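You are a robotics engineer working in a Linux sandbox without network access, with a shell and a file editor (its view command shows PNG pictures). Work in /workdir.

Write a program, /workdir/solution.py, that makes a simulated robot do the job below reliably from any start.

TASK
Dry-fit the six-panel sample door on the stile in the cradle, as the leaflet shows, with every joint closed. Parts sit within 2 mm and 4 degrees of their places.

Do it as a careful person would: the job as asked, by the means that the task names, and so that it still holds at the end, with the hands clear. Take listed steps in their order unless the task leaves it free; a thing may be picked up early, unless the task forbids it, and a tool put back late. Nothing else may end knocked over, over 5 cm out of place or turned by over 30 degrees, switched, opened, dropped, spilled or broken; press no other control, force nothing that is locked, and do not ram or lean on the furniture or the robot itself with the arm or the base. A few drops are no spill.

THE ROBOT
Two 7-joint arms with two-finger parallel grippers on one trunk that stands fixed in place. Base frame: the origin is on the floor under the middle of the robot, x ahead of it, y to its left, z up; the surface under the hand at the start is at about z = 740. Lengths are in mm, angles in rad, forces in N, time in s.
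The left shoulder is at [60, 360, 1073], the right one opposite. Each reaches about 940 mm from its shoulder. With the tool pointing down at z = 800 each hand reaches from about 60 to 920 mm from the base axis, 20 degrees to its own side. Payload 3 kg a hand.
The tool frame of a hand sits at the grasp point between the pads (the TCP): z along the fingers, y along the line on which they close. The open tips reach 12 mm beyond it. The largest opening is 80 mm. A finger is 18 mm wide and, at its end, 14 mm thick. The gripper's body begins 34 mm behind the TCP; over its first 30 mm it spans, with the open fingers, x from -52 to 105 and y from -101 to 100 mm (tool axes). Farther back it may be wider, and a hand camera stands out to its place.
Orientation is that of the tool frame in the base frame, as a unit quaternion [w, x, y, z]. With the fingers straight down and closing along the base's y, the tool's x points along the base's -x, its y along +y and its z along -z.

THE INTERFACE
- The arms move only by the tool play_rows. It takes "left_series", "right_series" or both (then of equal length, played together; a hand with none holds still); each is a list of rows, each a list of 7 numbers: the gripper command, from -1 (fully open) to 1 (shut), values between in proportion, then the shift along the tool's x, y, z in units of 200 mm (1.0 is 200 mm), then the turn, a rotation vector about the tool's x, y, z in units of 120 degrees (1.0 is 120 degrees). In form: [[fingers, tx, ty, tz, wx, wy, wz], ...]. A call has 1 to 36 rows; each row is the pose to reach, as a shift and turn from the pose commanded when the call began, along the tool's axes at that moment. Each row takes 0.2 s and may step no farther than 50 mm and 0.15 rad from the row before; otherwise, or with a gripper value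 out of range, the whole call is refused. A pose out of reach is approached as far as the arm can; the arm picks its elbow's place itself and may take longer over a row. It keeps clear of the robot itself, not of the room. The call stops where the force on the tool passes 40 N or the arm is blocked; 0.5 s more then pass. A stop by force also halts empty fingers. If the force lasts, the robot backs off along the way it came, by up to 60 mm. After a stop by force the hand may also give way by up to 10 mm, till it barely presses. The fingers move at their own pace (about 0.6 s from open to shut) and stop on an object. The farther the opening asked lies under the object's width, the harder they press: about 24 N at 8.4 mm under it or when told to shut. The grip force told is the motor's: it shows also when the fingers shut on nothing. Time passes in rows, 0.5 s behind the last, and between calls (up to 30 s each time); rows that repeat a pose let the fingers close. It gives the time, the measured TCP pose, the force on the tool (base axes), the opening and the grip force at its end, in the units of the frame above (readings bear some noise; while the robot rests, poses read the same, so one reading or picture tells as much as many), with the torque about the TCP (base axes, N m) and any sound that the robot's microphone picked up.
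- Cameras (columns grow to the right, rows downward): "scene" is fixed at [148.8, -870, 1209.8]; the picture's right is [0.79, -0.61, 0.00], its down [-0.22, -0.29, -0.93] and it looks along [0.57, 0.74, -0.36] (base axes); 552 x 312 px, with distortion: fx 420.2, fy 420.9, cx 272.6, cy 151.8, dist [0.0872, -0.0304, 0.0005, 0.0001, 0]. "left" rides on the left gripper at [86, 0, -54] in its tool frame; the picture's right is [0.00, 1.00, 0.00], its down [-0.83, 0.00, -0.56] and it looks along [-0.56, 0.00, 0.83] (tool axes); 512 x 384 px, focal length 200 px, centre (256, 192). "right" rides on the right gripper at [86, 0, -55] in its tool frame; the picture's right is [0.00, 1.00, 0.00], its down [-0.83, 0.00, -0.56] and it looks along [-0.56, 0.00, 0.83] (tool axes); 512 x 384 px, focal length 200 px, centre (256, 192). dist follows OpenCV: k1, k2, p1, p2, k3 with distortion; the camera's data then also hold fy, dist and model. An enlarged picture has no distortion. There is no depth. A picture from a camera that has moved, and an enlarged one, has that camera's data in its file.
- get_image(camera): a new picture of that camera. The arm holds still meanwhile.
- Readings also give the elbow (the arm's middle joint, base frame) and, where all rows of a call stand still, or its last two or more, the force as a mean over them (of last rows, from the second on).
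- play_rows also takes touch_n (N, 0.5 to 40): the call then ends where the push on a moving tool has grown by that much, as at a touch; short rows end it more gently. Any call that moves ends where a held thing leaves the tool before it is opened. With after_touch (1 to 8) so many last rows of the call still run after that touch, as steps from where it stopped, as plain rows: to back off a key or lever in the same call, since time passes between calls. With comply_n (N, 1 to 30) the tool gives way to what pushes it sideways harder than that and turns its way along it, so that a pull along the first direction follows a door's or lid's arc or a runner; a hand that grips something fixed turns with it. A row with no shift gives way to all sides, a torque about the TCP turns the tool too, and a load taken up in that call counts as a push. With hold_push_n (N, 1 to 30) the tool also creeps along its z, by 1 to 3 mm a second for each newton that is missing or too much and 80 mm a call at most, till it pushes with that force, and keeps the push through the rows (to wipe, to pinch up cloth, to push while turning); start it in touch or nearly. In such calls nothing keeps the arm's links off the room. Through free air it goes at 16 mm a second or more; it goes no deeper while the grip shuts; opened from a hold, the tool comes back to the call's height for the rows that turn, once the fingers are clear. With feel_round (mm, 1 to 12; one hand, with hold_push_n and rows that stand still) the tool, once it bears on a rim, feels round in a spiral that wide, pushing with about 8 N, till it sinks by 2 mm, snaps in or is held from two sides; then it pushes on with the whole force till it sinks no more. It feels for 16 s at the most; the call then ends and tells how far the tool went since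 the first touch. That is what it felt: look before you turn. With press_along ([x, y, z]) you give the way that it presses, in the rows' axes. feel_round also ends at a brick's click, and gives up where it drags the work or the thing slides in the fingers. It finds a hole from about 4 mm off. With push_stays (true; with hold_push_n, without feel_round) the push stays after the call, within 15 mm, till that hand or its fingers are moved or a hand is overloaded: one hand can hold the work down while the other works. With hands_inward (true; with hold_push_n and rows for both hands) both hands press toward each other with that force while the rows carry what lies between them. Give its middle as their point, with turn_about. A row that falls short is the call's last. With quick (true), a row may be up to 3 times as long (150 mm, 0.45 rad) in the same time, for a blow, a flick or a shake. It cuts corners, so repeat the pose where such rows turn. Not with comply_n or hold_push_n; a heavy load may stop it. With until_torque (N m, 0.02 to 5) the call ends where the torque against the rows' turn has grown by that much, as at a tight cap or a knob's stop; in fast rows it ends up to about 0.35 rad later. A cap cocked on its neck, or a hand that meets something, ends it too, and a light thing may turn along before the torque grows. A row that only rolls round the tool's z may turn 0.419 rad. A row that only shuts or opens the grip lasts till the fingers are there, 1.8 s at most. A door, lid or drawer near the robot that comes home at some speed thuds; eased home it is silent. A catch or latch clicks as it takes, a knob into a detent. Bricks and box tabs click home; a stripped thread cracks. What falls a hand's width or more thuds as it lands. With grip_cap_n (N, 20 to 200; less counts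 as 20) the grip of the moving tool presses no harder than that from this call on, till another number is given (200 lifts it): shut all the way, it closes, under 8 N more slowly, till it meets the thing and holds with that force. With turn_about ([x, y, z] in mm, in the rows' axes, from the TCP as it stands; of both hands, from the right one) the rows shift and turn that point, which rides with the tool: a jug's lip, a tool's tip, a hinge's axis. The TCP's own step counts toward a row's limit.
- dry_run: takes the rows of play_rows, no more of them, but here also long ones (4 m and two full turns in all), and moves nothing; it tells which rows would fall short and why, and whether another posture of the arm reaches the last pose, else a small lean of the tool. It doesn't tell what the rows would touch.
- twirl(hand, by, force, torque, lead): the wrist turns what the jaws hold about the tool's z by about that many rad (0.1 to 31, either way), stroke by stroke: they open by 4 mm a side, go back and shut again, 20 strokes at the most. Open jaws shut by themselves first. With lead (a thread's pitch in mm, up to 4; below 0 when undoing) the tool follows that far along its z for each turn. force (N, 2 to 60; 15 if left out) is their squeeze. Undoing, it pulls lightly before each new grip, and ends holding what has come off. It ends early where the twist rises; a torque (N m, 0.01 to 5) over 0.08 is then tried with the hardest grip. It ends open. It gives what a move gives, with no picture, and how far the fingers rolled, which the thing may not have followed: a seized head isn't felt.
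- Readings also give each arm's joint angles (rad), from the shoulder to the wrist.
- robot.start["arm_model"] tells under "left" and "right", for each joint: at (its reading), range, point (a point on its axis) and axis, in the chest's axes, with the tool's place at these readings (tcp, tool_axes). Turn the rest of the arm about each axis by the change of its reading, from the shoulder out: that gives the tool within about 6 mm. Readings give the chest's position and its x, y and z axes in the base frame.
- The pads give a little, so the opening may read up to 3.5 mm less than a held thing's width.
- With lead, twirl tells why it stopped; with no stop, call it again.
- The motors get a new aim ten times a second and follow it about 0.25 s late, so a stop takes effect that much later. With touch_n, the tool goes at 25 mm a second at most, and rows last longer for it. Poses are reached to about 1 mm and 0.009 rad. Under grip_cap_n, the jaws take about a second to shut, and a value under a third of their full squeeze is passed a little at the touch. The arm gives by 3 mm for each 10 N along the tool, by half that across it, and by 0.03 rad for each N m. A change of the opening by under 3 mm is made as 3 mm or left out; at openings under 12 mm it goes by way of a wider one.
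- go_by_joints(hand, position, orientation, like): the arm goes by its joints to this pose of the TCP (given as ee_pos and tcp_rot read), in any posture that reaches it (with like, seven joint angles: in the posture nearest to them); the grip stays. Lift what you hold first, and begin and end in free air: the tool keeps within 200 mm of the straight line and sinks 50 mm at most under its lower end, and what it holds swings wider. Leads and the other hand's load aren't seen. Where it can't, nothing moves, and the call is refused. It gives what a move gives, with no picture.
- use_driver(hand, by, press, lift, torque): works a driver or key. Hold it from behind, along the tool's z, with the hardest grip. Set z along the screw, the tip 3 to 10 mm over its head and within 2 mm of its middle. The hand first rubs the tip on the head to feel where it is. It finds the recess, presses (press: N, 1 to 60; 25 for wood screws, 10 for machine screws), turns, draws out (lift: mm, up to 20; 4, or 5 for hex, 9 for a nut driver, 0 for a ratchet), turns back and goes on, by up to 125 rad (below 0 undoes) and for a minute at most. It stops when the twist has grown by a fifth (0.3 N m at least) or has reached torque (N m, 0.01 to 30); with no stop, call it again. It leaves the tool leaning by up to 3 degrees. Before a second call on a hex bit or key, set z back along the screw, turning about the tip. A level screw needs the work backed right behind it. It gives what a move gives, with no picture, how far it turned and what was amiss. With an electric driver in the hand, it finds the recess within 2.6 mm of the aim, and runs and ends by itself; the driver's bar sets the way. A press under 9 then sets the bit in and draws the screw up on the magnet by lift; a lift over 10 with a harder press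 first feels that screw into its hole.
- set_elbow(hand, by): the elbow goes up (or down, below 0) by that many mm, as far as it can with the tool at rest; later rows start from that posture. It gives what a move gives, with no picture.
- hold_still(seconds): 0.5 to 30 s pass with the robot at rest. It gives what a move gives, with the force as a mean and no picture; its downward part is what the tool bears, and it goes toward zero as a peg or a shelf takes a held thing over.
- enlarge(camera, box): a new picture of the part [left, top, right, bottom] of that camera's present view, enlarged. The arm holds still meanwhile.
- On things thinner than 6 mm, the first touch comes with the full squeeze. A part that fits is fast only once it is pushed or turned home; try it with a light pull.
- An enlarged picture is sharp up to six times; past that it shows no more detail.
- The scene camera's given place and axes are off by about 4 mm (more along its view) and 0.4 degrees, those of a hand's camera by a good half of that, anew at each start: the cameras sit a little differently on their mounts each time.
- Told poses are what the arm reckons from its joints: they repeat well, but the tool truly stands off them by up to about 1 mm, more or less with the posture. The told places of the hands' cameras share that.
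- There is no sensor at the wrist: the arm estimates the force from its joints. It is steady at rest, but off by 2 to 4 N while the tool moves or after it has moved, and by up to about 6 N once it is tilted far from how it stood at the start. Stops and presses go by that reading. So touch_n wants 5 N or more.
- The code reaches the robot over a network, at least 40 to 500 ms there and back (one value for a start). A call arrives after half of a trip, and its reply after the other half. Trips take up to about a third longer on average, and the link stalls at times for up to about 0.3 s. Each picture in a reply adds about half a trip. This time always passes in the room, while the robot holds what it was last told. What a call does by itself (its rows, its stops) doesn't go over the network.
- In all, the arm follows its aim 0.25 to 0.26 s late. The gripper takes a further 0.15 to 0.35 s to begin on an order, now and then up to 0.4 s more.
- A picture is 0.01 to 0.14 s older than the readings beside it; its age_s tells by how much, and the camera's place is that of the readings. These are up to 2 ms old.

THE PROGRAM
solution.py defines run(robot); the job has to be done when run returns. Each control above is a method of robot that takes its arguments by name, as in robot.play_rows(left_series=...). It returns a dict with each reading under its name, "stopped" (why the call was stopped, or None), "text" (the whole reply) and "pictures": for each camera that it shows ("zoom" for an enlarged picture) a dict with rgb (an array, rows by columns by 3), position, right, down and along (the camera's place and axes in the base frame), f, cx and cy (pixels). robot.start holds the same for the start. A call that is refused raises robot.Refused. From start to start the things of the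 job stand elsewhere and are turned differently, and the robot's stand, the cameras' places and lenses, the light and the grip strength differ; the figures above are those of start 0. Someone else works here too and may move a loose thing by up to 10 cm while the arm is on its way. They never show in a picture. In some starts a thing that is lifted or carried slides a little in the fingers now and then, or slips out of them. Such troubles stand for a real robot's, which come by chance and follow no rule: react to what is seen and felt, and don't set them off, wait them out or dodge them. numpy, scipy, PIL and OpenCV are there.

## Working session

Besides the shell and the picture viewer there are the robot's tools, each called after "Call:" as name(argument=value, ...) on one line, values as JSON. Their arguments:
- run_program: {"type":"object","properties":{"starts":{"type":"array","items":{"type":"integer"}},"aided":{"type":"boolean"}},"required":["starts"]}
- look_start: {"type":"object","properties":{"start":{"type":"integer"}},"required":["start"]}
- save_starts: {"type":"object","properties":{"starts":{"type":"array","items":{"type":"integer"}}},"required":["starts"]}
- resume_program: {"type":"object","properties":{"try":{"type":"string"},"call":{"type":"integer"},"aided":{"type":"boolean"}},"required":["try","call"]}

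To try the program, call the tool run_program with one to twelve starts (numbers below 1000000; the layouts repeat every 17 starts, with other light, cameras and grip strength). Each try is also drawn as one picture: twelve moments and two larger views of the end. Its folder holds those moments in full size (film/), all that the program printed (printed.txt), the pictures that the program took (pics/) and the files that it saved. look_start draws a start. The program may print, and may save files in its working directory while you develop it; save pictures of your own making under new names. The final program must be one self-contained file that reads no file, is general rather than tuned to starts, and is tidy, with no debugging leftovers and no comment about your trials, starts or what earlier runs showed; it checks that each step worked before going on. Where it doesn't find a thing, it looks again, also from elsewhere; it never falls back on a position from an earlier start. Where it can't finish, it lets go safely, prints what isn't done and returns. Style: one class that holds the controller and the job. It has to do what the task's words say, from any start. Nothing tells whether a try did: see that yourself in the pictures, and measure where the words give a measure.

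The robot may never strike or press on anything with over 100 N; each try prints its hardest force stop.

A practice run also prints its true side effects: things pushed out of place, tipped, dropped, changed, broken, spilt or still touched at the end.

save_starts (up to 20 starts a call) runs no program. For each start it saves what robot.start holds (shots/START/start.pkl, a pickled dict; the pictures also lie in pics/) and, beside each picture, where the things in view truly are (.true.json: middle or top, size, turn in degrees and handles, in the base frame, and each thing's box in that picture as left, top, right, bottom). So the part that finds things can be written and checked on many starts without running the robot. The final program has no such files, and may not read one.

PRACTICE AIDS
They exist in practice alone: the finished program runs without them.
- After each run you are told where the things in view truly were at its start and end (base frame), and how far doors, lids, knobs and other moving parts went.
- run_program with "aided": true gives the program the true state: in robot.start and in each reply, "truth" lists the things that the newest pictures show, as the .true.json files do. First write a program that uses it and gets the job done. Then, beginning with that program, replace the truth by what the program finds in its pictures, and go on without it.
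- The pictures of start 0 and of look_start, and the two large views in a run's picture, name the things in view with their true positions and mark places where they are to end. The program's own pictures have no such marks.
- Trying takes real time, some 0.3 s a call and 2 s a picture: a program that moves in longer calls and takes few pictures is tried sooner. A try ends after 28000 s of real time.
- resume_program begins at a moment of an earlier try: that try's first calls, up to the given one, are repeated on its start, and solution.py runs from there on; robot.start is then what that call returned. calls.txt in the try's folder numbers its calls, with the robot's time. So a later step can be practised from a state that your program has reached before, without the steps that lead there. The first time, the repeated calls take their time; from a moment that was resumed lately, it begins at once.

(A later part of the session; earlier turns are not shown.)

View /tmp/f108.png

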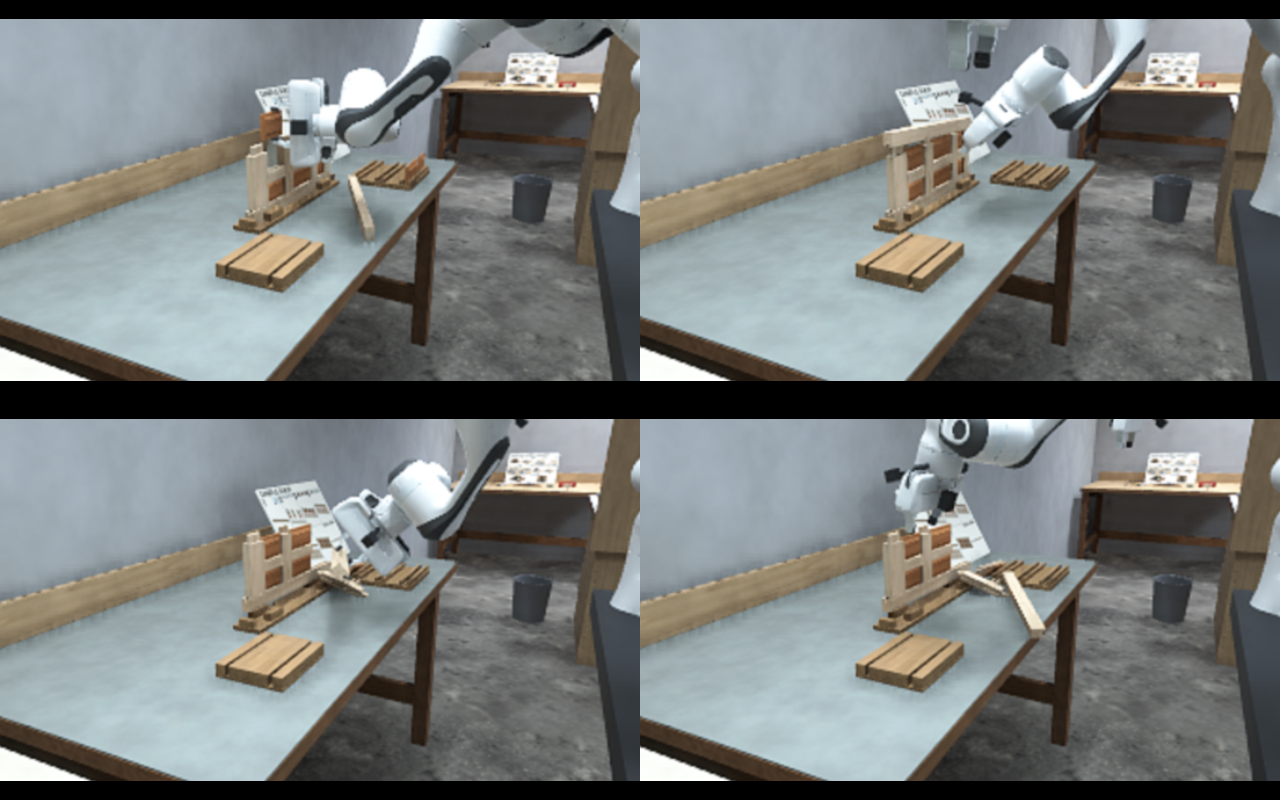

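```bash
cd /workdir && sed -n 1000,1470p solution.py
```

```text
            for thing in sorted(doubtful, key=lambda t: -t.score):
                if thing.score > 30 and thing.share > (0.6 if len(things) == count else 0.68) and wanted(thing):
                    things.append(thing)
            if len(things) == count:
                break
    adjust(things, pictures, known)
    return things


class Mishap(Exception):
    """A step went otherwise than planned; the robot takes stock, near spot if one is given, before it goes on."""

    def __init__(self, text, spot=None):
        super().__init__(text)
        self.spot = spot


class DoorFitter:
    PARKED = np.array([-0.45, -0.25, 0, 2.2, 0, 1.1, -0.3])

    def __init__(self, robot):
        self.robot = robot
        self.readings = dict(robot.start)
        self.random = np.random.default_rng(0)
        self.bias = dict.fromkeys(HANDS, np.eye(4))   # from the told pose of each tool to the one seen
        self.aim = {hand: self.tool(hand) for hand in HANDS}
        self.opening = dict.fromkeys(HANDS, 80.0)
        self.held = {}          # hand: (thing, its pose in the tool frame)
        self.width = {}         # hand: how wide the thing is where it is held
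        self.doubted = set()    # parts of which it isn't known how they sit in the fingers
        self.mount = {}         # hand: its camera's pose in the tool frame
        self.things = []
        self.fitted = {}        # place: thing
        self.behind = None      # the parts that the door would put out of reach
        self.stirred = []       # spots where things may have been shifted
        self.tolerance = 0      # the highest cost of a grasp that is taken
        self.impasses = 0       # how often no way was found since the last part went in
        self.fumbles = 0        # mishaps since the last part was picked up
        self.table = 740.0
        self.floor_space = None

    # ------------------------------------------------------------ moving

    def call(self, name, **arguments):
        reply = getattr(self.robot, name)(**arguments)
        self.readings.update(reply)
        for hand, (thing, grip) in list(self.held.items()):
            thing.pose = self.tool(hand) @ grip
            if self.gap(hand) < 3:
                del self.held[hand]
                self.things.remove(thing)
                raise Mishap(f"the {thing.kind} slipped out of the {hand} hand", thing.pose[:3, 3])
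            if abs(self.gap(hand) - self.width[hand]) > 5.5 and thing not in self.doubted:
                self.doubted.add(thing)
                raise Mishap(f"the {hand} hand has lost its proper hold of the {thing.kind}")
        return reply

    def tool(self, hand):
        w, x, y, z = self.readings[f"{hand}_tcp_rot"]
        return self.bias[hand] @ frame(Rotation.from_quat([x, y, z, w]).as_matrix(), self.readings[f"{hand}_ee_pos"])

    def joints(self, hand):
        return np.array(self.readings[f"{hand}_joint angles"])

    def gap(self, hand):
        return self.readings[f"{hand}_finger_gap"]

    def move(self, hand, *poses, step=25, rest=0, **options):
        """Moves the tool in straight lines through poses; tells whether it got there unstopped."""
        path = [self.aim[hand]]
        for pose in poses:
            distance, angle = apart(path[-1], pose)
            count = int(max(distance / step, angle / min(6, step / 2))) + 1
            path += [between(path[-1], pose, (k + 1) / count) for k in range(count)]
        path = path[1:] + path[-1:] * rest
        for first in range(0, len(path), 36):
            part = path[first:first + 36]
            rows = [[1 - self.opening[hand] / 40, *to_twist(inv(self.aim[hand]) @ T) / np.repeat([200, rad(120)], 3)]
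                    for T in part]
            stopped = self.call("play_rows", **{f"{hand}_series": np.array(rows).tolist()}, **options)["stopped"]
            self.aim[hand] = self.tool(hand) if stopped or "hold_push_n" in options else part[-1]
            if stopped:
                return False
        return True

    def glide(self, hand, *poses, step=25, **options):
        """A move that should meet nothing."""
        for _ in range(2):
            if not self.move(hand, *poses, step=step, **options):
                raise Mishap(f"the {hand} hand met something")
            if np.less(apart(self.tool(hand), poses[-1]), (2.5, 1.5)).all():
                return
            self.aim[hand], poses = self.tool(hand), poses[-1:]
        raise Mishap(f"the {hand} hand fell short")

    def settle(self, hand, pose, within=0.2):
        """Brings the measured pose of a free tool to pose."""
        for _ in range(3):
            if np.less(apart(self.tool(hand), pose), (within, within / 2)).all():
                return
            if not self.move(hand, pose @ inv(self.tool(hand)) @ self.aim[hand], step=5, rest=1):
                raise Mishap(f"the {hand} hand met something")

    def set_fingers(self, hand, opening):
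        if opening != self.opening[hand]:
            self.opening[hand] = opening
            self.move(hand, self.aim[hand], rest=4)

    def limb(self, hand, q=None):
        """The arm, its hand and its load as a solid."""
        q = self.joints(hand) if q is None else q
        tool = link_poses(hand, q)[2]
        load = [solid(tool @ grip, thing.shape.boxes) for h, (thing, grip) in self.held.items() if h == hand]
        return join(arm_solid(hand, q), solid(tool, hand_boxes(self.gap(hand))), *load)

    def room(self, *without):
        """The table and all that lies on it as a solid."""
        without += tuple(thing for thing, _ in self.held.values())
        return join(solid(shift(z=self.table), np.array([[(480, -900, -60), (1400, 1000, 0)]], float)),
                    solid_of(t for t in self.things if t not in without))

    def route(self, hand, goal):
        """Postures that lead to goal through free air; a load keeps over the table before the door where it can."""
        start, around = self.joints(hand), join(self.room(), self.limb(OTHER[hand]))
        ends = np.array([start, goal])
        margins = np.minimum(clearance(self.limb(hand, ends), around) - 1, 14)

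        def free(q):
            near = abs(q[:, None] - ends).max(2) * 80 + margins
            return (clearance(self.limb(hand, q), around) > np.minimum(near.min(1), 14)) & (
                link_poses(hand, q)[2][:, 0, 3] > 250)

        def way(a, b):
            return np.linspace(a, b, int(abs(b - a) @ (30, 30, 20, 20, 12, 12, 10)) + 2)

        def cost(q):
            tools = link_poses(hand, q)[2]
            at, risk = tools[..., :3, 3], 0 * tools[..., 0, 3]
            if hand in self.held:
                at = (tools @ self.held[hand][1])[..., :3, 3]
                x, height = at[..., 0], at[..., 2] - self.table
                astray = np.maximum(self.floor_space[0, 0] + 30 - x, x - self.door[0, 3] + 100)
                risk = np.clip(astray, 0, 60) / 6 + np.maximum(height - 260, 0) / 100
            return length(np.diff(q, axis=-2)).sum(-1) + (
                length(np.diff(at, axis=-2)) * (1 + (risk[..., 1:] + risk[..., :-1]) / 2)).sum(-1) / 300

        drawn_back = [shift(-nearer, 0, up) @ link_poses(hand, ends)[2] @ shift(z=-back)
                      for nearer, up, back in ((0, 0, 80), (0, 80, 0), (0, 160, 60), (100, 0, 0))]
        q, strains = postures(hand, np.array(drawn_back))
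        away = length(q - ends[:, None]) + np.where(np.isfinite(strains), 0, np.inf)
        nodes = np.r_[ends, q[(away == away.min(2, keepdims=True)) & (away < 1.5)]]
        for spread in (0.2, 0.4, 0.4, 0.7, 1.0):
            share = self.random.random((60, 1))
            more = start + share * (goal - start) + self.random.normal(0, spread, (60, 7))
            nodes = np.r_[nodes, more[np.isfinite(strain(more)) & free(more)][:25]]
            costs = cost(np.linspace(nodes[:, None], nodes[None], 7, axis=2)) + 0.5
            passed = set()
            while True:
                total, before = dijkstra(costs, indices=0, return_predecessors=True)
                if np.isinf(total[1]):
                    break
                path = [1]
                while path[0]:
                    path.insert(0, before[path[0]])
                for leg in set(zip(path, path[1:])) - passed:
                    if not free(way(*nodes[list(leg)])).all():
                        costs[leg] = np.inf
                        break
                    passed.add(leg)
                else:
                    return nodes[path[1:]]
        return []

    def follow(self, hand, route):
        """Goes through postures by the joints, in short legs; leaves off where the arm takes another posture."""
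        for node in route:
            start = self.joints(hand)
            for q in np.linspace(start, node, int(abs(node - start) @ (1, 1, 0.7, 0.7, 0.5, 0.6, 0.1) / 1.3) + 2)[1:]:
                poses = link_poses(hand, np.linspace(self.joints(hand), q, 9))[2]
                x, y, z, w = Rotation.from_matrix(poses[-1, :3, :3]).as_quat().tolist()
                try:
                    stopped = self.call("go_by_joints", hand=hand, position=poses[-1, :3, 3].tolist(),
                                        orientation=[w, x, y, z], like=q.tolist())["stopped"]
                    self.aim[hand] = poses[-1]
                except self.robot.Refused:
                    stopped = not self.move(hand, *poses[1:], step=20)
                if stopped:
                    raise Mishap(f"the {hand} arm was stopped on its way")
                if np.greater(apart(*link_poses(hand, np.array([self.joints(hand), q]))[0]), (15, 8)).any():
                    return

    def travel(self, hand, goal, needed=True):
        """Takes the tool through free air to where a posture puts it; tells whether there was a way."""
        if abs(goal - self.joints(hand)).max() < 0.03:
            return True
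        self.set_bias(hand, np.eye(4))
        for _ in range(6):
            route = self.route(hand, goal)
            if not len(route):
                break
            self.follow(hand, route)
            if np.less(apart(self.tool(hand), link_poses(hand, goal)[2]), (6, 3)).all():
                return True
            self.aim[hand] = self.tool(hand)
        if needed:
            raise Mishap(f"no free way for the {hand} arm")
        return False

    def set_bias(self, hand, bias):
        self.aim[hand], self.bias[hand] = bias @ inv(self.bias[hand]) @ self.aim[hand], bias

    def back_off(self, hand):
        """Draws a hand out from among the things: a load goes up, empty fingers open and go straight back."""
        load = self.held[hand][0] if hand in self.held else None
        if not load and self.opening[hand] == 0:
            self.set_fingers(hand, min(self.gap(hand) + PLAY, 80))
        for _ in range(4):
            here = self.aim[hand] = self.tool(hand)
            around = join(self.room(), solid_of(t for t, _ in self.held.values() if t is not load))
            if clearance(self.limb(hand), around) > 10 or load in self.doubted:
                return
            self.move(hand, shift(z=35) @ here if load else here @ shift(z=-35), step=5)

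    def park(self, hand):
        self.travel(hand, self.PARKED)

    def reach(self, hand, paths, around):
        """For tool paths (path, pose, 4, 4): the best postures along each, and their cost (inf: there are none)."""
        best, costs = np.zeros(paths.shape[:2] + (7,)), np.full(len(paths), np.inf)
        use = np.flatnonzero(within_reach(hand, paths).all(1))
        for part in np.array_split(use, len(use) // 150 + 1):
            q, cost = postures(hand, paths[part])
            cost = cost.max(1) + 4 * np.maximum(abs(np.diff(q[..., [1, 3, 4, 5]], axis=1)) - 0.35, 0).sum((1, 3))
            order, rows = np.argsort(cost, 1)[:, :12:3], np.arange(len(part))
            q, cost = np.swapaxes(q, 1, 2)[rows[:, None], order], cost[rows[:, None], order]
            ok = np.isfinite(cost)
            cost[ok] += np.where(clearance(arm_solid(hand, q[ok]), around, 12).min(1) < 10, np.inf, 0)
            best[part], costs[part] = q[rows, cost.argmin(1)], cost.min(1)
        return best, costs

    # ------------------------------------------------------------ looking

    def picture(self, hand):
        """The hand camera's view at twice its resolution, from four enlarged quarters."""
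        self.set_bias(hand, np.eye(4))
        self.call("hold_still", seconds=0.5)
        whole = self.call("get_image", camera=hand)["pictures"][hand]
        rows, columns = whole["rgb"].shape[:2]
        rgb = cv2.resize(whole["rgb"], None, fx=2, fy=2, interpolation=cv2.INTER_CUBIC).astype(np.float32)
        for left, top in itertools.product((0, columns // 2), (0, rows // 2)):
            box = [left, top, left + columns // 2, top + rows // 2]
            zoom = self.call("enlarge", camera=hand, box=box)["pictures"]["zoom"]
            fine = cv2.resize(zoom["rgb"], (columns, rows)).astype(np.float32)
            coarse = rgb[2 * top:2 * top + rows, 2 * left:2 * left + columns]
            weight = np.where(np.maximum(fine, coarse) < 240, np.float32(1), np.float32(0.01))
            gain = np.divide(*[cv2.blur(cv2.blur(image * weight, (61, 61)), (61, 61)) + 0.01
                               for image in (coarse, fine)])
            coarse[:] = np.where(fine < 248, fine * gain, np.maximum(fine * gain, coarse))
        tool = self.tool(hand)
        axes = Rotation.from_matrix(np.c_[whole["right"], whole["down"], whole["along"]])
        told = frame(axes.as_matrix(), whole["position"])
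        picture = make_picture(rgb, tool @ self.mount[hand] if hand in self.mount else told,
                               2 * whole["f"], (2 * whole["cx"], 2 * whole["cy"]),
                               [(tool, hand_boxes(self.gap(hand))[:7])] + self.screens(OTHER[hand]))
        picture.hand, picture.tool = hand, tool
        return picture

    def screens(self, hand):
        forearm, wrist, _ = link_poses(hand, self.joints(hand))
        return [(forearm, FOREARM_BOXES), (wrist, WRIST_BOXES), (self.tool(hand), hand_boxes(self.gap(hand)))]

    def view(self, target, eyes, costs, hands=HANDS, avoid=()):
        """A picture of target, in a list, from the best of the eyes; an empty list if no free hand gets there."""
        sight = unit(target - eyes)
        right = unit(np.cross(sight, np.where(abs(sight[:, :1]) > 0.7, -UP, (1, 0, 0))))
        cameras = frame(np.stack([right, np.cross(sight, right), sight], 2), eyes)
        options = np.array(list(itertools.product(range(-180, 180, 30), (-10, 0, -25))))
        holds = np.array([turn(2, roll) @ turn(0, tip) @ inv(CAMERA) for roll, tip in options])
        tools = (cameras[:, None] @ holds).reshape(-1, 4, 4)
        costs = np.add.outer(costs, abs(options - (0, -10)) @ (0.004, 0.02)).ravel()
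        use = np.flatnonzero(clearance(solid(tools, hand_boxes(80)), join(self.room(), *avoid)) >= 20)
        choices = []
        for hand in (h for h in hands if h not in self.held and len(use)):
            busy = [self.limb(OTHER[hand])] if OTHER[hand] in self.held else []
            q, cost = self.reach(hand, tools[use, None], join(self.room(), *avoid, *busy))
            cost += costs[use] + 0.1 * length(q[:, 0] - self.joints(hand))
            cost[clearance(solid(tools[use], hand_boxes(80)), join(NOTHING, *busy)) < 20] = np.inf
            choices.append((cost.min(), hand, q[cost.argmin(), 0]))
        cost, hand, q = min(choices, key=lambda c: c[0], default=(np.inf, None, None))
        if np.isinf(cost):
            return []
        if OTHER[hand] not in self.held:
            self.park(OTHER[hand])
        self.set_fingers(hand, 80)
        return [self.picture(hand)] if self.travel(hand, q, needed=False) else []

    def view_towards(self, target, bearing, slope, distance, points=None, **options):
        """A picture of target looking about along bearing and down by slope (degrees), with points in sight."""
        tries = np.array(list(itertools.product((0, -25, 25, -50, 50), (0, 20), (0, 60))))
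        sights = (rot(2, rad(bearing + tries[:, 0])) @ rot(1, rad(slope + tries[:, 1])))[:, :, 0]
        eyes = target - sights * (distance + tries[:, 2:])
        costs = abs(tries) @ (0.02, 0.03, 0.01)
        if points is not None:
            screens = [screen for hand in self.held for screen in self.screens(hand)]
            costs += [6 * hidden(eye, points, [], screens).mean() for eye in eyes]
        return self.view(target, eyes, costs, **options)

    def sweep(self, offset):
        """Pictures of the whole table, from a zigzag above it."""
        pictures = []
        for hand, places in (("right", range(-565, 0, 85)), ("left", range(30, 750, 85))):
            taken = []
            for k, y in enumerate(places):
                x = (590, 720, 850)[(k + offset) % 3]
                eyes = np.array([(x, y, self.table + height) for height in (330, 360, 390)])
                taken += self.view(np.array([0.7 * x + 220, y, self.table]), eyes, (0, 0.6, 1.2), [hand])
            if hand not in self.mount:
                self.mount[hand] = camera_mount(taken, self.gap(hand))
                for picture in taken:
                    picture.pose = picture.tool @ self.mount[hand]
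            pictures += taken
        return pictures

    def circle(self, spot):
        """Pictures of one spot of the table from above."""
        target = np.array([spot[0], spot[1], self.table])
        pictures = []
        for x, y in ((-130, -70), (-50, -120), (30, -30), (-90, 10), (0, 110), (-140, 90)):
            eyes = target + [(x - back, y, 270 + up) for back in (0, 50) for up in (0, 50, 100)]
            pictures += self.view(target, eyes, np.arange(len(eyes)) / 3)
        return pictures

    def loose(self):
        """The parts that are neither in the door nor in a hand."""
        taken = [*self.fitted.values(), *[thing for thing, _ in self.held.values()]]
        return [t for t in self.things if t.kind not in FIXTURES and t not in taken]

    def unfit(self, thing):
        self.fitted = {place: t for place, t in self.fitted.items() if t is not thing}

    def lacking(self):
        return [kind for kind, stock in STOCK.items() if sum(t.kind == kind for t in self.things) < stock]

    def borne_out(self, thing, pictures):
        """Whether a thing is still about where it was, as far as the pictures tell; follows small moves."""
        cover = edge_support(thing, self.things, pictures)[0].clip(0, 2).mean()
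        movable = thing in self.loose() or thing.kind.endswith("holder")
        if cover < 0.3 or not (movable or thing.kind.endswith("rail")):
            return True
        trial, others = make_thing(thing.kind, thing.pose), [t for t in self.things if t is not thing]
        share = locate(trial, others, pictures, lying(thing) if movable else thing.pose)
        if movable and min(length(p.pose[:3, 3] - thing.pose[:3, 3]) for p in pictures) < 370:
            thing.pose = trial.pose
        return share > (0.66 if thing in self.loose() and cover > 1 else 0.5)

    def survey(self, spot=None):
        """Finds all that is not where it was last seen: in the door, round spot, then all over the table."""
        pictures, lost, missed = [], [], self.lacking()
        for attempt in range(spot is None, 4):
            for place in self.open_places() if self.fitted else ():
                if place.kind in missed and place.kind in self.lacking():
                    thing = make_thing(place.kind, self.seat(place))
                    if self.look_into(place, thing, place.entry, 20 * (attempt - 1)) > 0.79 - 0.02 * attempt:
                        self.things.append(thing)
            pictures += self.sweep(attempt - 1) if attempt else self.circle(spot)
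            for thing in list(self.things):
                if not self.borne_out(thing, nearest(pictures, thing)):
                    self.things.remove(thing)
                    self.unfit(thing)
                    lost.append(thing)
            if self.lacking() and len(pictures) > 2:
                self.things = find_things(pictures, self.things, lost, self.table)
            if not set(self.lacking()) - {"leaflet"}:
                break
        for thing in (t for t in self.things if t.kind.endswith("rail")):
            thing.grooves += groove_signs(thing, self.things, nearest(pictures, thing))
        self.behind = None

    def observe(self, thing, pictures, pivot, moves, landmarks, floor=None):
        """Finds a part in new pictures, and by the landmarks where the hands truly stand; gives the share borne out."""
        tools, carriers = {hand: Record(pose=self.tool(hand)) for hand in HANDS}, []
        for picture in pictures:
            members = [picture]
            if apart(picture.tool, self.tool(picture.hand))[0] < 0.5:
                members += [tools[picture.hand], *self.held.get(picture.hand, ())[:1]]
            carriers.append(mover(members, 0.8, 0.15, [picture.tool] * len(members)))
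        landmarks = [t for t in landmarks if t is not thing]
        for carrier in carriers:
            rough_fit(carrier, landmarks, self.things, pictures)
        before = thing.pose
        share = locate(thing, self.things, pictures, pivot, moves, floor)
        if share > SURE:
            door = [t for t in self.fitted.values() if t is not thing]
            movers = [slider(thing, thing.pose @ inv(before) @ pivot), mover(door, 0.3, (0.01, 0.01, 0.1))]
            fit(carriers + movers, landmarks + [thing], self.things, pictures, (1, 0.8, 0.6, 0.5, 0.5))
            if thing.kind.endswith("rail"):
                thing.grooves += groove_signs(thing, self.things, pictures)
        else:
            thing.pose = before
        for hand in HANDS:
            self.set_bias(hand, tools[hand].pose @ inv(self.tool(hand)) @ self.bias[hand])
        self.note_grips()
        return share

    def note_grips(self):
        self.held = {hand: (thing, inv(self.tool(hand)) @ thing.pose) for hand, (thing, _) in self.held.items()}

    def track(self, thing, pictures, pivot, landmarks=(), wide=False):
        """Finds a part that may have slid in the x-z plane of pivot; gives the share borne out."""
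        landmarks = landmarks or [t for t in self.things if t.kind in FIXTURES and t.kind != "leaflet"]
        moves = slides(pivot, (0, -7, 7), (0, -7, 7), (0, -8, 8))
        if wide:
            moves = slides(pivot, *[range(-18, 19, 9)] * 2, (0, -9, 9, -18, 18, -28, 28, -40, 40))
            lengthwise = thing.pose[:3, thing.shape.high.argmax()]
            moves += [frame(p=far * way) for far in range(-60, 61, 6) for way in (UP, lengthwise)]
        return self.observe(thing, pictures, pivot, moves, landmarks)

    def find_again(self, thing, pictures):
        """Finds a part that should lie about where it was last seen."""
        if self.track(thing, pictures, lying(thing)) < SURE:
            raise Mishap(f"the {thing.kind} is not where it should be", thing.pose[:3, 3])

    def joint_views(self, thing, spot, bearing=0, avoid=()):
        """Pictures from the front, by a free hand, of a part that stands at spot; of both ends if it is long."""
        targets = [spot + offset * self.door[:3, 0] for offset in ((-130, 130) if thing.kind == "stile" else (0,))]
        return [picture for target in targets for picture in self.view_towards(
            target, bearing, 20, 190, target + block(3, min(thing.shape.high[0], 60), 15), avoid=avoid)]

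    def look_into(self, place, thing, highest, bearing):
        """Looks for a part in its place, or up to highest over it; gives the share borne out."""
        thing.pose, pivot = self.seat(place), self.door @ shift(*place.seat[:3, 3])
        pictures = self.joint_views(thing, pivot[:3, 3] + (thing.shape.low[2] + 20) * UP, bearing)
        moves = slides(pivot, (0,), np.arange(5, highest + 10, 5), (0, -4, 4))
        return self.observe(thing, pictures, pivot, moves, list(self.fitted.values()), pivot[2, 3] - 3.5)

    def sort_rails(self):
        """Names the two narrow rails, and turns the rails with one groove, as their edges show."""
        rails = [t for t in self.things if t.kind.endswith("rail") and t not in self.fitted.values()]
        for kinds, plain in ((("bottom rail",), 0), (("top rail", "frieze rail"), 1)):
            group = [t for t in rails if t.kind in kinds]
            if any(t.kind == kinds[0] for t in group):
                chosen = min(group, key=lambda t: t.grooves.min())
                for thing in group:
                    thing.kind = kinds[thing is not chosen]
                    thing.shape = SHAPES[thing.kind]
                if chosen.grooves.argmin() != plain:
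                    chosen.pose, chosen.grooves = chosen.pose @ turn(2, 180), chosen.grooves[::-1].copy()
        self.note_grips()

    def examine(self, thing):
        """Close looks at a rail's edges or a stile's ends, which tell which way round it lies."""
        x = thing.pose[:3, 0]
        bearing, pictures = np.degrees(np.arctan2(x[1], x[0])), []
        for side in (-1, 1):
            if thing.kind == "stile":
                pictures += self.view_towards(thing.pose[:3, 3] + 150 * side * x, 0, 55, 210)
            else:
                pictures += self.view_towards(thing.pose[:3, 3], bearing + 90 + 90 * side, 40, 180)
        thing.examined = True
        if pictures:
            self.find_again(thing, pictures)
            if thing.kind == "stile":
                best_way_round(thing, self.things, pictures)

    # ------------------------------------------------------------ planning

    @property
    def door(self):
        return self.fitted.get(BASE, self.fitted[CRADLE]).pose

    def seat(self, place):
```

```bash
cd /workdir && sed -n 1470,2125p solution.py | head -c 29000
```

```text
    def seat(self, place):
        return self.door @ place.seat

    def ghost(self):
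        """The space that the finished door will take."""
        return solid(self.door, DOOR_BOX)

    def station(self, hand, grasps, pose, rise, around):
        """The grasps with the cost of taking or leaving a part at pose, straight up or down over rise.

        Their postures q are those of the hand drawn back, at the part and risen with it.
        """
        meet, tool = pose @ grasps.meet, pose @ grasps.tool
        use = np.flatnonzero(np.isfinite(grasps.cost) & (meet[:, 2, 2] < 0.3) & within_reach(hand, meet))
        gap = clearance(solid(meet[use], hand_boxes(grasps.opening[use], BACK)), around, 6)
        for height in np.arange(12, rise + 12, 20):
            use, gap = use[gap > 1.5], gap[gap > 1.5]
            risen = solid(shift(z=height) @ meet[use], hand_boxes(grasps.width[use]))
            gap = np.minimum(gap, clearance(risen, around, 6))
        use, gap = use[gap > 1.5], gap[gap > 1.5]
        q, cost = self.reach(hand, np.stack([meet @ shift(z=-BACK), meet, shift(z=rise) @ meet], 1)[use], around)
        out = pick_from(grasps, use)
        out.cost, out.q, out.pose = out.cost + cost + 3 / gap, q, np.broadcast_to(pose, tool.shape)[use]
        return pick_from(out, np.isfinite(cost))

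    def pickings(self, thing, around, lean=0, pose=None):
        """For each hand, the grasps by which it can lift a part."""
        pose = thing.pose if pose is None else pose
        gaps = clearance(solid(frame(p=np.outer((0, 4, 10, 20, 35, 50, RISE), UP)) @ pose, thing.shape.boxes), around)
        grasps = pick_from(grasps_of(thing.kind, lean), slice(None if gaps.min() > min(gaps[0], 0) - 1.5 else 0))
        if lean:
            leans_back = (pose @ grasps.meet)[:, 0, 2] > (pose @ grasps.tool)[:, 0, 2] + 0.1
            grasps = pick_from(grasps, (grasps.width < 31) & leans_back)
        picks = {hand: self.station(hand, grasps, pose, RISE, around) for hand in HANDS}
        return {hand: pick_from(p, p.cost < self.tolerance) for hand, p in picks.items()}

    def fittings(self, hand, grasps, place, around, flips):
        """The grasps with which a hand can put a part in its place, each with the lowest pose of release."""
        found = []
        for flip in flips:
            left = Record(meet=grasps.tool, tool=grasps.tool, width=grasps.width, opening=grasps.width + PLAY,
                          cost=grasps.cost.copy(), index=np.arange(len(grasps.cost)))
            for height in place.releases:
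                pose = shift(z=height) @ self.seat(place) @ flip
                fits = self.station(hand, left, pose, place.entry + OVER - height, around)
                fits.cost += (height / 70) ** 2 + (height > place.releases[0]) / 4 + 8 * (height > 85)
                left.cost[fits.index] = np.inf
                found.append(fits)
        return stack(found)

    def meeting(self, giver, thing, give, take):
        """Cost and postures for a hand-over between two grasps: the giver's, and the taker's drawn back."""
        taker, middle = OTHER[giver], (give[:3, 3] + take[:3, 3]) / 2
        sides = (giver, give), (taker, take)
        ease = sum(TURNS @ tool[:3, 2] @ apply(MIRROR[hand], np.array([0.55, 0.75, -0.35])) for hand, tool in sides)
        turns = frame(TURNS[np.argsort(-ease)[:50]]) @ frame(p=-middle)
        spots = block((590, 650), 60, (150, 230)) + (self.door[0, 3] - 820, 0, self.table)
        poses, around = (frame(p=spots)[:, None] @ turns).reshape(-1, 4, 4), self.room(thing)
        both = join(solid(poses, thing.shape.boxes), *[solid(poses @ tool, hand_boxes(70, BACK)) for _, tool in sides])
        poses = poses[clearance(both, around, 20) > 18]
        qs, cost = [], (poses[:, 2, 3] - self.table) / 300
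        for hand, tool in sides:
            q, more = self.reach(hand, np.stack([poses @ tool, poses @ tool @ shift(z=-BACK)], 1), around)
            qs.append(q)
            cost += more
        for k in np.argsort(cost)[:min(12, np.isfinite(cost).sum())]:
            arms = [arm_solid(hand, q[k]) for hand, q in zip((giver, taker), qs)]
            limbs = [join(arm, solid(poses[k] @ tool, hand_boxes(70, BACK))) for arm, tool in zip(arms, (give, take))]
            part = solid(poses[k], thing.shape.boxes)
            if min(clearance(arm[:, None], join(limb, part)).min() for arm, limb in zip(arms, limbs[::-1])) > 12:
                return cost[k], qs[0][k, 0], qs[1][k, 1]
        return np.inf, None, None

    def plan(self, thing, place, starts):
        """The cheapest way from one of the starts (for each hand, grasps) to the place, with up to two hand-overs.

        Returns the hand and grasp to begin with and either the fitting or the first hand-over; None if there is no way.
        """
        around, flips, every = self.room(thing), thing.shape.flips, grasps_of(thing.kind)
        starts = {hand: best_few(grasps, 90, self.random) for hand, grasps in starts.items() if len(grasps.cost)}
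        best = Record(cost=np.inf)

        @functools.cache
        def ends(hand):
            fits = self.fittings(hand, every, place, around, flips[:1])
            flipped = [Record(tool=f @ fits.tool, width=fits.width, cost=fits.cost) for f in flips]
            return best_few(stack(flipped), 130, self.random)

        for hand, grasps in starts.items():
            fits = self.fittings(hand, grasps, place, around, flips)
            if len(fits.cost) and fits.cost.min() < best.cost:
                fitting = pick_from(fits, fits.cost.argmin())
                best = Record(cost=fitting.cost, hand=hand, grasp=pick_from(grasps, fitting.index), fitting=fitting)
        for passes in (1, 2):
            for hand, grasps in starts.items():
                last = hand if passes == 2 else OTHER[hand]
                if best.cost < grasps.cost.min() + 4.5 * passes or not len(ends(last).cost):
                    continue
                takers = ends(OTHER[hand])
                if passes == 2:
                    takers = best_few(every, 150, self.random)
                    takers.cost = takers.cost + (passing_costs(takers, ends(hand)) + ends(hand).cost).min(1) + 1
                costs = grasps.cost[:, None] + passing_costs(grasps, takers) + takers.cost
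                for _ in range(10):
                    i, j = np.unravel_index(costs.argmin(), costs.shape)
                    if costs[i, j] + 1.5 >= best.cost:
                        break
                    cost, *qs = self.meeting(hand, thing, grasps.tool[i], takers.tool[j])
                    if costs[i, j] + cost < best.cost:
                        best = Record(cost=costs[i, j] + cost, hand=hand, grasp=pick_from(grasps, i), fitting=None,
                                      taker=pick_from(takers, j), postures=qs)
                    costs[i] += 0.3
                    costs[:, j] += 0.3
                    costs[i, j] = np.inf
        return best if np.isfinite(best.cost) else None

    def resting(self, hand, thing, grasp, shun=NOTHING):
        """Where the hand can lay a part down with a grasp: clear of the rest, and within reach once the door stands."""
        count, shape, (low, high) = 9000, thing.shape, self.floor_space
        faces = [turn(0, 90), turn(0, -90)]
        faces += [turn(1, 90), turn(1, -90)] if thing.kind.endswith("rail") else [np.eye(4), turn(0, 180)]
        yaws = self.random.normal(np.pi * self.random.integers(2, size=count), 0.1 if thing.kind == "stile" else 3)
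        poses = self.door @ frame(rot(2, yaws)) @ self.random.choice(faces, count)
        poses[:, :3, 3] = np.c_[self.random.uniform(low, high, (count, 2)), np.zeros(count)]
        corners = apply(poses, shape.corners)
        poses[:, 2, 3] = self.table - corners[..., 2].min(1)
        poses = poses[((corners[..., :2] > low - 10) & (corners[..., :2] < high + 10)).all((1, 2))]
        bodies = solid(poses, shape.boxes)
        gap = clearance(bodies, join(solid_of(t for t in self.things if t is not thing), self.ghost()), 60)
        use = (gap > 12) & (clearance(bodies, shun) > 15)
        poses, gap = poses[use], gap[use]
        before_door = np.clip(170 - abs(apply(inv(self.door), poses[:, :3, 3])[:, 1]), 0, 30) / 30
        turned = 3 - np.einsum("nij,ij->n", poses[:, :3, :3], thing.pose[:3, :3])
        grasps = pick_from(pick_from(grasp, None), np.zeros(len(poses), int))
        grasps.meet, grasps.opening = grasps.tool, grasps.width + PLAY
        grasps.cost = (60 / gap + before_door + length(poses[:, :3, 3] - thing.pose[:3, 3]) / 500
                       + turned * shape.high.max() / 200 + np.maximum(poses[:, 2, 3] - self.table - 13, 0) ** 2 / 8)
        spots = self.station(hand, grasps, poses, RISE, join(self.room(thing), self.ghost()))
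        return pick_from(spots, spots.cost.argmin()) if len(spots.cost) else None

    def grasp_held(self, hand):
        tool = inv(self.held[hand][1])
        return Record(meet=tool, tool=tool, width=self.width[hand], opening=self.width[hand] + PLAY, cost=0.0)

    def footholds(self, thing, around):
        """The ways to set the fingertips on top of a part, at an offset along it (lead) and across it (aside)."""
        shape, sets = thing.shape, []
        top = thing.pose[:3, 3] + UP * (shape.high / np.maximum(abs(thing.pose[2, :3]), 1e-6)).min()
        along, end = thing.pose[:3, shape.high.argmax()], max(shape.high.max() - 32, 0)
        spreads = (20, (0, -22, 22)), (0, (-45, 45, -70, 70, 90))   # openings of the fingers, and their yaws
        for (opening, yaws), lead, aside in itertools.product(spreads, {0, -end, end}, (-4, 0, 4)):
            offsets = lead * along, aside * unit(np.cross(along, UP))
            tips = fingertip_poses(top + sum(offsets), along, np.arange(-48, 49, 8), yaws)
            each = np.ones((len(tips), 1))
            sets.append(Record(tips=tips, opening=opening * each[:, 0], lead=offsets[0] * each, aside=offsets[1] * each,
                               cost=2 * (1 - tips[:, 2, 2] ** 2) + 10 * (not opening) + 5 * bool(lead)))
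        holds = stack(sets)
        holds = pick_from(holds, clearance(solid(holds.tips, hand_boxes(holds.opening)), around, 3) > 1.5)
        return pick_from(holds, np.isfinite([self.reach(h, holds.tips[:, None], around)[1] for h in HANDS]).any(0))

    def dragging(self, thing, good, without=()):
        """A way to slide a part under the fingertips to a pose that is good, or None."""
        middle, around = thing.pose[:3, 3], self.room(thing, *without)
        holds, flat = self.footholds(thing, around), laid_flat(thing, self.table)
        ways = np.array([np.array([(0, 0, 0), bend, (x, y, 0)]) @ self.door[:3, :3].T for x in range(-390, 391, 30)
                         for y in range(-200, 21, 20) for bend in ((x, 0, 0), (x / 2, y / 2, 0)) if x or y])
        ways = ways[np.argsort(length(np.diff(ways, axis=1)).sum(1), kind="stable")]
        moves, ends = frame(p=waypoints(ways)), (middle + ways[:, 2])[:, :2]
        low, high = self.floor_space
        use = np.flatnonzero(((ends > low) & (ends < np.maximum(high, middle[:2]) + 25)).all(1) * len(holds.cost))
        for other in (t for t in self.things if t is not thing and t not in without):
            gaps = clearance(solid(moves[use] @ thing.pose, thing.shape.boxes), solid_of([other]), 10)
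            use = use[(gaps.min(1) > np.minimum(gaps[:, 0] - 1.5, 5)) & (gaps[:, -1] > 5)]
        for k in itertools.islice((k for k in use if good(moves[k, -1] @ flat)), 30):
            heading = unit(ways[k, 2])
            few = pick_from(holds, holds.lead @ heading >= 0.95 * length(holds.lead))   # pulled, never pushed
            paths = np.concatenate([shift(z=40)[None], moves[k, [0, 3, 6, 9, 13, 16, 19]]]) @ few.tips[:, None]
            gaps = clearance(solid(paths, hand_boxes(few.opening[:, None])), around, 4).min(1)
            costs = few.cost + 4 * few.aside @ heading + 0.1 * length(few.aside) + 30 * (gaps < 3)
            free = np.flatnonzero(gaps > 1.5)
            hand, q, best = self.handier(paths[free], around, costs[free])
            if hand:
                hold = pick_from(few, free[best])
                return Record(hand=hand, posture=q[0], tips=hold.tips, opening=float(hold.opening), corners=ways[k])
        return None

    def handier(self, paths, around, costs=0):
        """The hand that follows one of the tool paths most easily, its postures and that path's index."""
        best = np.inf, None, None, None
        for hand in (h for h in HANDS if h not in self.held and len(paths)):
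            q, cost = self.reach(hand, paths, around)
            k = (cost + costs).argmin()
            best = min(best, ((cost + costs)[k], hand, q[k], k), key=lambda b: b[0])
        return best[1:]

    # ------------------------------------------------------------ handling

    def close_on(self, hand, thing, grasp):
        """Goes in from the drawn-back pose and shuts the fingers on the part."""
        tool = thing.pose @ grasp.meet
        self.glide(hand, tool @ shift(z=-BACK), step=8)
        if self.move(hand, tool, step=4, touch_n=10):
            self.settle(hand, tool, 0.4)
            self.set_fingers(hand, 0)
            if -4.5 < self.gap(hand) - grasp.width < 2.5:
                self.width[hand] = float(grasp.width)
                self.held[hand] = thing, inv(grasp.tool)
                return
        self.set_fingers(hand, max(grasp.opening, min(self.gap(hand) + PLAY, 80)))
        self.move(hand, tool @ shift(z=-BACK), step=8)
        raise Mishap(f"the {hand} hand got no hold of the {thing.kind}", thing.pose[:3, 3])

    def let_go(self, hand):
        del self.held[hand]
        for _ in range(2):
            self.set_fingers(hand, min(max(self.opening[hand] + 4, self.width[hand] + PLAY), 80))
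            if self.gap(hand) > self.width[hand] + 3:
                break
        self.move(hand, self.aim[hand] @ shift(z=-15), step=3)
        self.glide(hand, self.aim[hand] @ shift(z=15 - BACK), step=10)

    def measure_hold(self, hand, pictures, landmarks=()):
        """Measures how the part sits in the fingers; tells whether that is still much as it was."""
        thing, grip = self.held[hand]

        def measure(wide):
            self.held[hand], thing.pose = (thing, grip), self.tool(hand) @ grip
            share = self.track(thing, pictures, self.tool(hand) @ shift(z=PAD), landmarks, wide)
            return share, max(apart(grip, self.held[hand][1]))

        share, slid = measure(wide=False)
        if share < 0.75:
            share, slid = measure(wide=True)
        if share > SURE and slid < 4:
            return True
        if share < 0.8 or slid > 12:
            pictures = [picture for bearing in (-40, 40) for picture in self.view_towards(
                thing.pose[:3, 3], bearing, 30, 230, apply(thing.pose, thing.shape.at[::9]))] + [self.picture(hand)]
            share, slid = measure(wide=True)
            if share < (SURE if slid < 12 else 0.75):
                self.doubted.add(thing)
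                raise Mishap(f"the {thing.kind} is not where it should be in the {hand} hand")
        return False

    def check_hold(self, hand):
        """Like measure_hold, by the hand's own camera, and only if the part looks out of place."""
        pictures = [self.picture(hand)]
        return evidence(self.held[hand][0], self.things, pictures)[1] > 0.7 or self.measure_hold(hand, pictures)

    def sight(self, hand, thing):
        """Makes sure, from close by, that a part lies where it was last seen; gives the small move to where it is."""
        before = thing.pose
        self.find_again(thing, [self.picture(hand)])
        if np.greater(apart(before, thing.pose), 5).any():
            raise Mishap(f"the {thing.kind} has been moved", thing.pose[:3, 3])
        return thing.pose @ inv(before)

    def pick_up(self, hand, thing, grasp):
        self.park(OTHER[hand])
        self.set_fingers(hand, grasp.opening)
        self.travel(hand, grasp.q[0])
        self.sight(hand, thing)
        self.fumbles = 0
        if clearance(solid_of([thing]), solid_of(t for t in self.loose() if t is not thing)) < 3:
            self.stirred.append(thing.pose[:3, 3])
        self.close_on(hand, thing, grasp)
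        self.unfit(thing)
        self.glide(hand, shift(z=20) @ self.aim[hand], step=4)
        self.glide(hand, shift(z=RISE - 20) @ self.aim[hand], step=10)
        self.check_hold(hand)

    def hand_over(self, giver, thing, plan):
        taker = OTHER[giver]
        self.park(taker)
        self.travel(giver, plan.postures[0])
        self.set_fingers(taker, plan.taker.width + PLAY)
        self.travel(taker, plan.postures[1])
        if self.measure_hold(giver, [self.picture(giver), self.picture(taker)]):
            self.close_on(taker, thing, Record(meet=plan.taker.tool, tool=plan.taker.tool, width=plan.taker.width,
                                               opening=self.opening[taker]))
            self.let_go(giver)
            self.park(giver)
            self.check_hold(taker)

    def lay_down(self, hand, thing, spot=None):
        """Lowers the held part till it touches the table: on spot or on a free spot."""
        grasp = self.grasp_held(hand)
        if thing in self.doubted or not (spot := spot or self.resting(hand, thing, grasp)):
            return self.abandon(hand, thing)
        over = shift(z=RISE) @ spot.pose @ grasp.tool
        q, cost = self.reach(hand, np.array([[over, spot.pose @ grasp.tool]]), self.room())
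        self.park(OTHER[hand])
        self.travel(hand, q[0, 0] if np.isfinite(cost[0]) else spot.q[2])
        self.move(hand, shift(z=-RISE - 2) @ over, step=4, touch_n=8)
        self.let_go(hand)
        self.behind = None
        self.find_again(thing, [self.picture(hand)])

    def abandon(self, hand, thing):
        """Sets the held part down by feel, as it hangs: where it already rests, or else on a clear spot near by."""
        start, pose = self.tool(hand), thing.pose
        self.doubted.add(thing)
        self.aim[hand] = start
        if self.move(hand, shift(z=-8) @ start, step=2, touch_n=8):
            self.park(OTHER[hand])
            load = [(pose, thing.shape.boxes), (start, hand_boxes(self.gap(hand), BACK))]
            lowest = min(apply(T, block(*box.T))[:, 2].min() for T, boxes in load for box in boxes)
            down = shift(z=self.table - 15 - lowest)
            moves = frame(p=list(itertools.product(range(-270, 91, 30), range(-180, 181, 30), [15])))
            others = join(solid_of(t for t in self.things if t is not thing), self.ghost())
            gaps = clearance(join(*[solid(down @ moves @ T, boxes) for T, boxes in load]), others, 60)
            spots, (low, high) = (moves @ pose)[:, :2, 3], self.floor_space
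            costs = np.minimum(self.reach(hand, np.stack([moves @ start, down @ moves @ start], 1), others)[1], 15)
            costs += length(moves[:, :2, 3]) / 100 - gaps / 6 + length(spots - spots.clip(low + 50, high - 50)) / 3
            self.move(hand, shift(z=15) @ start, moves[costs.argmin()] @ start, step=5, touch_n=8)
            self.move(hand, shift(z=-20) @ down @ self.aim[hand], step=4, touch_n=8)
        self.things.remove(thing)
        self.stirred.append(thing.pose[:3, 3])
        self.let_go(hand)

    def rub(self, hand, by, force, **options):
        """Presses down with the fingertips, then moves them level while they press."""
        start = self.aim[hand]
        down = (-start[2, :3]).tolist()
        self.move(hand, *[start] * 6, frame(p=by) @ start, hold_push_n=force, press_along=down, **options)

    def drag(self, thing, way):
        hand = way.hand
        self.park(OTHER[hand])
        self.set_fingers(hand, way.opening)
        self.travel(hand, way.posture)
        tips = self.sight(hand, thing) @ way.tips
        self.glide(hand, shift(z=8) @ tips, step=8)
        self.move(hand, shift(z=-8) @ tips, step=2, touch_n=5)
        top = self.tool(hand)[2, 3]
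        for leg in np.diff(way.corners, axis=0):
            for _ in range(count := int(np.ceil(length(leg) / 50))):
                if self.tool(hand)[2, 3] > top - 6:   # else the part has toppled or the fingers are off it
                    self.rub(hand, leg / count, 7, step=4)
        thing.pose = frame(p=(self.tool(hand) - tips)[:3, 3] * (1, 1, 0)) @ thing.pose
        self.move(hand, shift(z=45) @ self.aim[hand], step=6)
        self.aim[hand] = self.tool(hand)
        self.stirred.append(thing.pose[:3, 3])

    def insert(self, hand, thing, place, fitting):
        """Lines the held part up over its place, lowers it in and lets go; leaves off if it slides in the fingers."""
        flip = min(thing.shape.flips, key=lambda f: apart(self.seat(place) @ f, fitting.pose)[1])
        swept = [self.limb(hand, q) for q in fitting.q]
        gates = [place.entry + 5] + [place.entry - 16] * (place.entry > 20)   # heights at which it is lined up

        def tool_at(height, nudge=(0, 0)):
            return shift(z=height) @ self.seat(place) @ shift(*nudge) @ flip @ inv(self.held[hand][1])

        def height():
            return self.tool(hand)[2, 3] - tool_at(0)[2, 3]

        def line_up(gate, nudge):
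            spot = self.seat(place)[:3, 3] + (gate + thing.shape.low[2] + 8) * UP
            self.settle(hand, tool_at(gate))
            for _ in range(3):
                pictures = self.joint_views(thing, spot, avoid=swept) + [self.picture(hand)]
                if not self.measure_hold(hand, pictures, list(self.fitted.values())):
                    return False
                corners = thing.shape.corners
                off = apply(tool_at(gate) @ self.held[hand][1], corners) - apply(thing.pose, corners)
                self.settle(hand, tool_at(gate, nudge), 0.15)
                if length(off).max() < 2:
                    break
            return True

        def lower(nudge):
            """Tells whether the part went in; None if the grasp no longer serves."""
            for gate in gates:
                if not line_up(gate, nudge):
                    return None
                fits = self.fittings(hand, pick_from(self.grasp_held(hand), None), place, self.room(), [flip])
                if not len(fits.cost):
                    return None
                release = fits.pose[0, 2, 3] - self.seat(place)[2, 3]
                goal = gates[-1] if gate != gates[-1] else release - 2 * (release < 1)
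                self.move(hand, shift(z=goal - gate) @ self.aim[hand], step=2, touch_n=9)
                if height() > max(goal, place.releases[-1]) + 2.5:
                    return False
            return True

        self.park(OTHER[hand])
        self.travel(hand, fitting.q[2])
        if not self.check_hold(hand):
            return
        if not self.move(hand, tool_at(gates[0]), step=4, touch_n=9):
            self.move(hand, shift(z=15) @ self.aim[hand], step=5)
            views = self.joint_views(thing, thing.pose[:3, 3], avoid=swept) + [self.picture(hand)]
            if not self.measure_hold(hand, views):
                return
        for nudge in ((0, 0), (0, 0), (0, 0.8), (0, -0.8), (0.8, 0), (-0.8, 0)):
            outcome, reached = lower(nudge), height()
            if outcome:
                self.let_go(hand)
                return self.seat_home(place, thing, reached)
            self.move(hand, shift(z=gates[0] + (20 if outcome is None else 6) - reached) @ self.aim[hand], step=5)
            if outcome is None:
                return
        raise Mishap(f"the {thing.kind} does not go in")

    def seat_home(self, place, thing, highest):
        """Looks whether a part has gone all the way in, and presses it down if not."""
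        proud = []
        for bearing in (0, -25, 25, 0, -25, 25):
            if self.look_into(place, thing, highest, bearing) > 0.75:
                error = to_twist(inv(self.door @ shift(*place.seat[:3, 3])) @ thing.pose @ frame(place.seat[:3, :3].T))
                lopsided = error[4] * thing.shape.high[0]
                proud.append(error[2] + abs(lopsided))
                if proud[-1] < (1.2 if len(proud) == 1 else 2) and length(error[:2]) < 3:
                    thing.pose = level(thing.pose) if place is BASE else self.seat(place)
                    self.fitted[place], self.impasses = thing, 0
                    return
                if len(proud) > 3 and proud[-1] > proud[-4] - 2:
                    break
                self.press(thing, -np.clip(lopsided / 2, -0.7, 0.7), max(proud[-1], 0))
        raise Mishap(f"the {thing.kind} is not in its place", thing.pose[:3, 3])

    def press(self, thing, side, depth):
        """Presses a part down by depth with the shut fingertips, at that share of the way to its end."""
        top = apply(frame(self.door[:3, :3], thing.pose[:3, 3]), thing.shape.high * (side, 0, 1))
        tips = fingertip_poses(top, self.door[:3, 0], (0, -25, 25, -45, 45, -65, 65, -85, 85), (0, -20, 20, -40, 40))
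        paths = np.stack([shift(z=15) @ tips @ shift(z=-30), shift(z=8) @ tips, shift(z=-depth) @ tips], 1)
        paths = paths[clearance(solid(paths, hand_boxes(0)), self.room(thing), 4).min(1) > 2]
        hand, q, best = self.handier(paths, self.room(thing))
        if hand:
            start, over, home = paths[best]
            self.park(OTHER[hand])
            self.set_fingers(hand, 0)
            self.travel(hand, q[0])
            self.glide(hand, over, step=8)
            self.move(hand, shift(z=-7) @ home, step=2, touch_n=15)
            if BASE not in self.fitted:   # an end that rides on the cradle's stop has to slip off it
                self.rub(hand, -6 * side * self.door[:3, 0], 10, step=0.5, rest=8)
            self.move(hand, over, start, step=8)

    # ------------------------------------------------------------ the job

    def open_places(self):
        """The empty places of the first step that isn't done."""
        return next((places for step in STEPS if (places := [p for p in step if p not in self.fitted])), [])

    def due(self):
        """The open places with the parts that may go there; the stile that lies groove down is kept for the top."""
        pairs = [(place, t) for place in self.open_places() for t in self.things
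                 if t.kind == place.kind and t not in self.fitted.values()]
        return pairs if BASE in self.fitted else sorted(pairs, key=lambda pair: -pair[1].pose[2, 2])[:1]

    def height_over(self, place, thing):
        """How high a part stands over its seat if it is on its way in, else None."""
        for flip in thing.shape.flips:
            error = to_twist(inv(self.seat(place) @ flip) @ thing.pose)
            height = thing.pose[2, 3] - self.seat(place)[2, 3]
            if length(error[:2]) < 5 and length(error[3:]) < 0.15 and -3 < height < place.entry:
                return height
        return None

    def ways_to_lift(self, thing, around):
        """A few hands and grasps that can lift a part; the squarest and cheapest come first."""
        for lean in LEANS:
            ways = []
            for hand, picks in self.pickings(thing, around, lean).items():
                choice = [pick_from(picks, np.argsort(picks.cost)[:1]), best_few(picks, 3, self.random)]
                ways += [(hand, pick_from(few, k)) for few in choice for k in range(len(few.cost))]
            yield from sorted(ways, key=lambda way: way[1].cost)

    def handy(self, thing, around, pose=None):
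        """Whether a part can be lifted with ease."""
        return any(sum((p.cost < 6).sum() for p in self.pickings(thing, around, lean, pose).values()) > 2
                   for lean in LEANS[:2])

    def in_the_way(self):
        """The parts that have to be brought forward before the door grows."""
        if self.behind is None:
            around = join(self.room(*self.loose()), self.ghost())
            self.behind = [t for t in self.loose() if clearance(solid_of([t]), self.ghost()) < 5
                           or t.pose[0, 3] > self.door[0, 3] - 160 and not self.racked(t) and not self.handy(t, around)]
        return [t for t in self.behind if t in self.loose()]

    def racked(self, thing):
        """Whether a part stands in the panel holder."""
        return thing.kind.endswith("panel") and thing.pose[2, 2] ** 2 > 0.9 and any(
            t.kind == "panel holder" and clearance(solid_of([thing]), solid_of([t])) < 3 for t in self.things)

    def lift_aside(self, thing, shun=NOTHING):
        """Lifts a part and lays it down on a free spot; tells whether there was a way."""
        for hand, grasp in self.ways_to_lift(thing, self.room(thing)):
            if thing.shifts < 6 and (spot := self.resting(hand, thing, grasp, shun)) and spot.cost < 25:
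                thing.shifts += 1
                self.pick_up(hand, thing, grasp)
                self.lay_down(hand, thing, spot)
                return True
        return False

    def open_up(self, thing)
```

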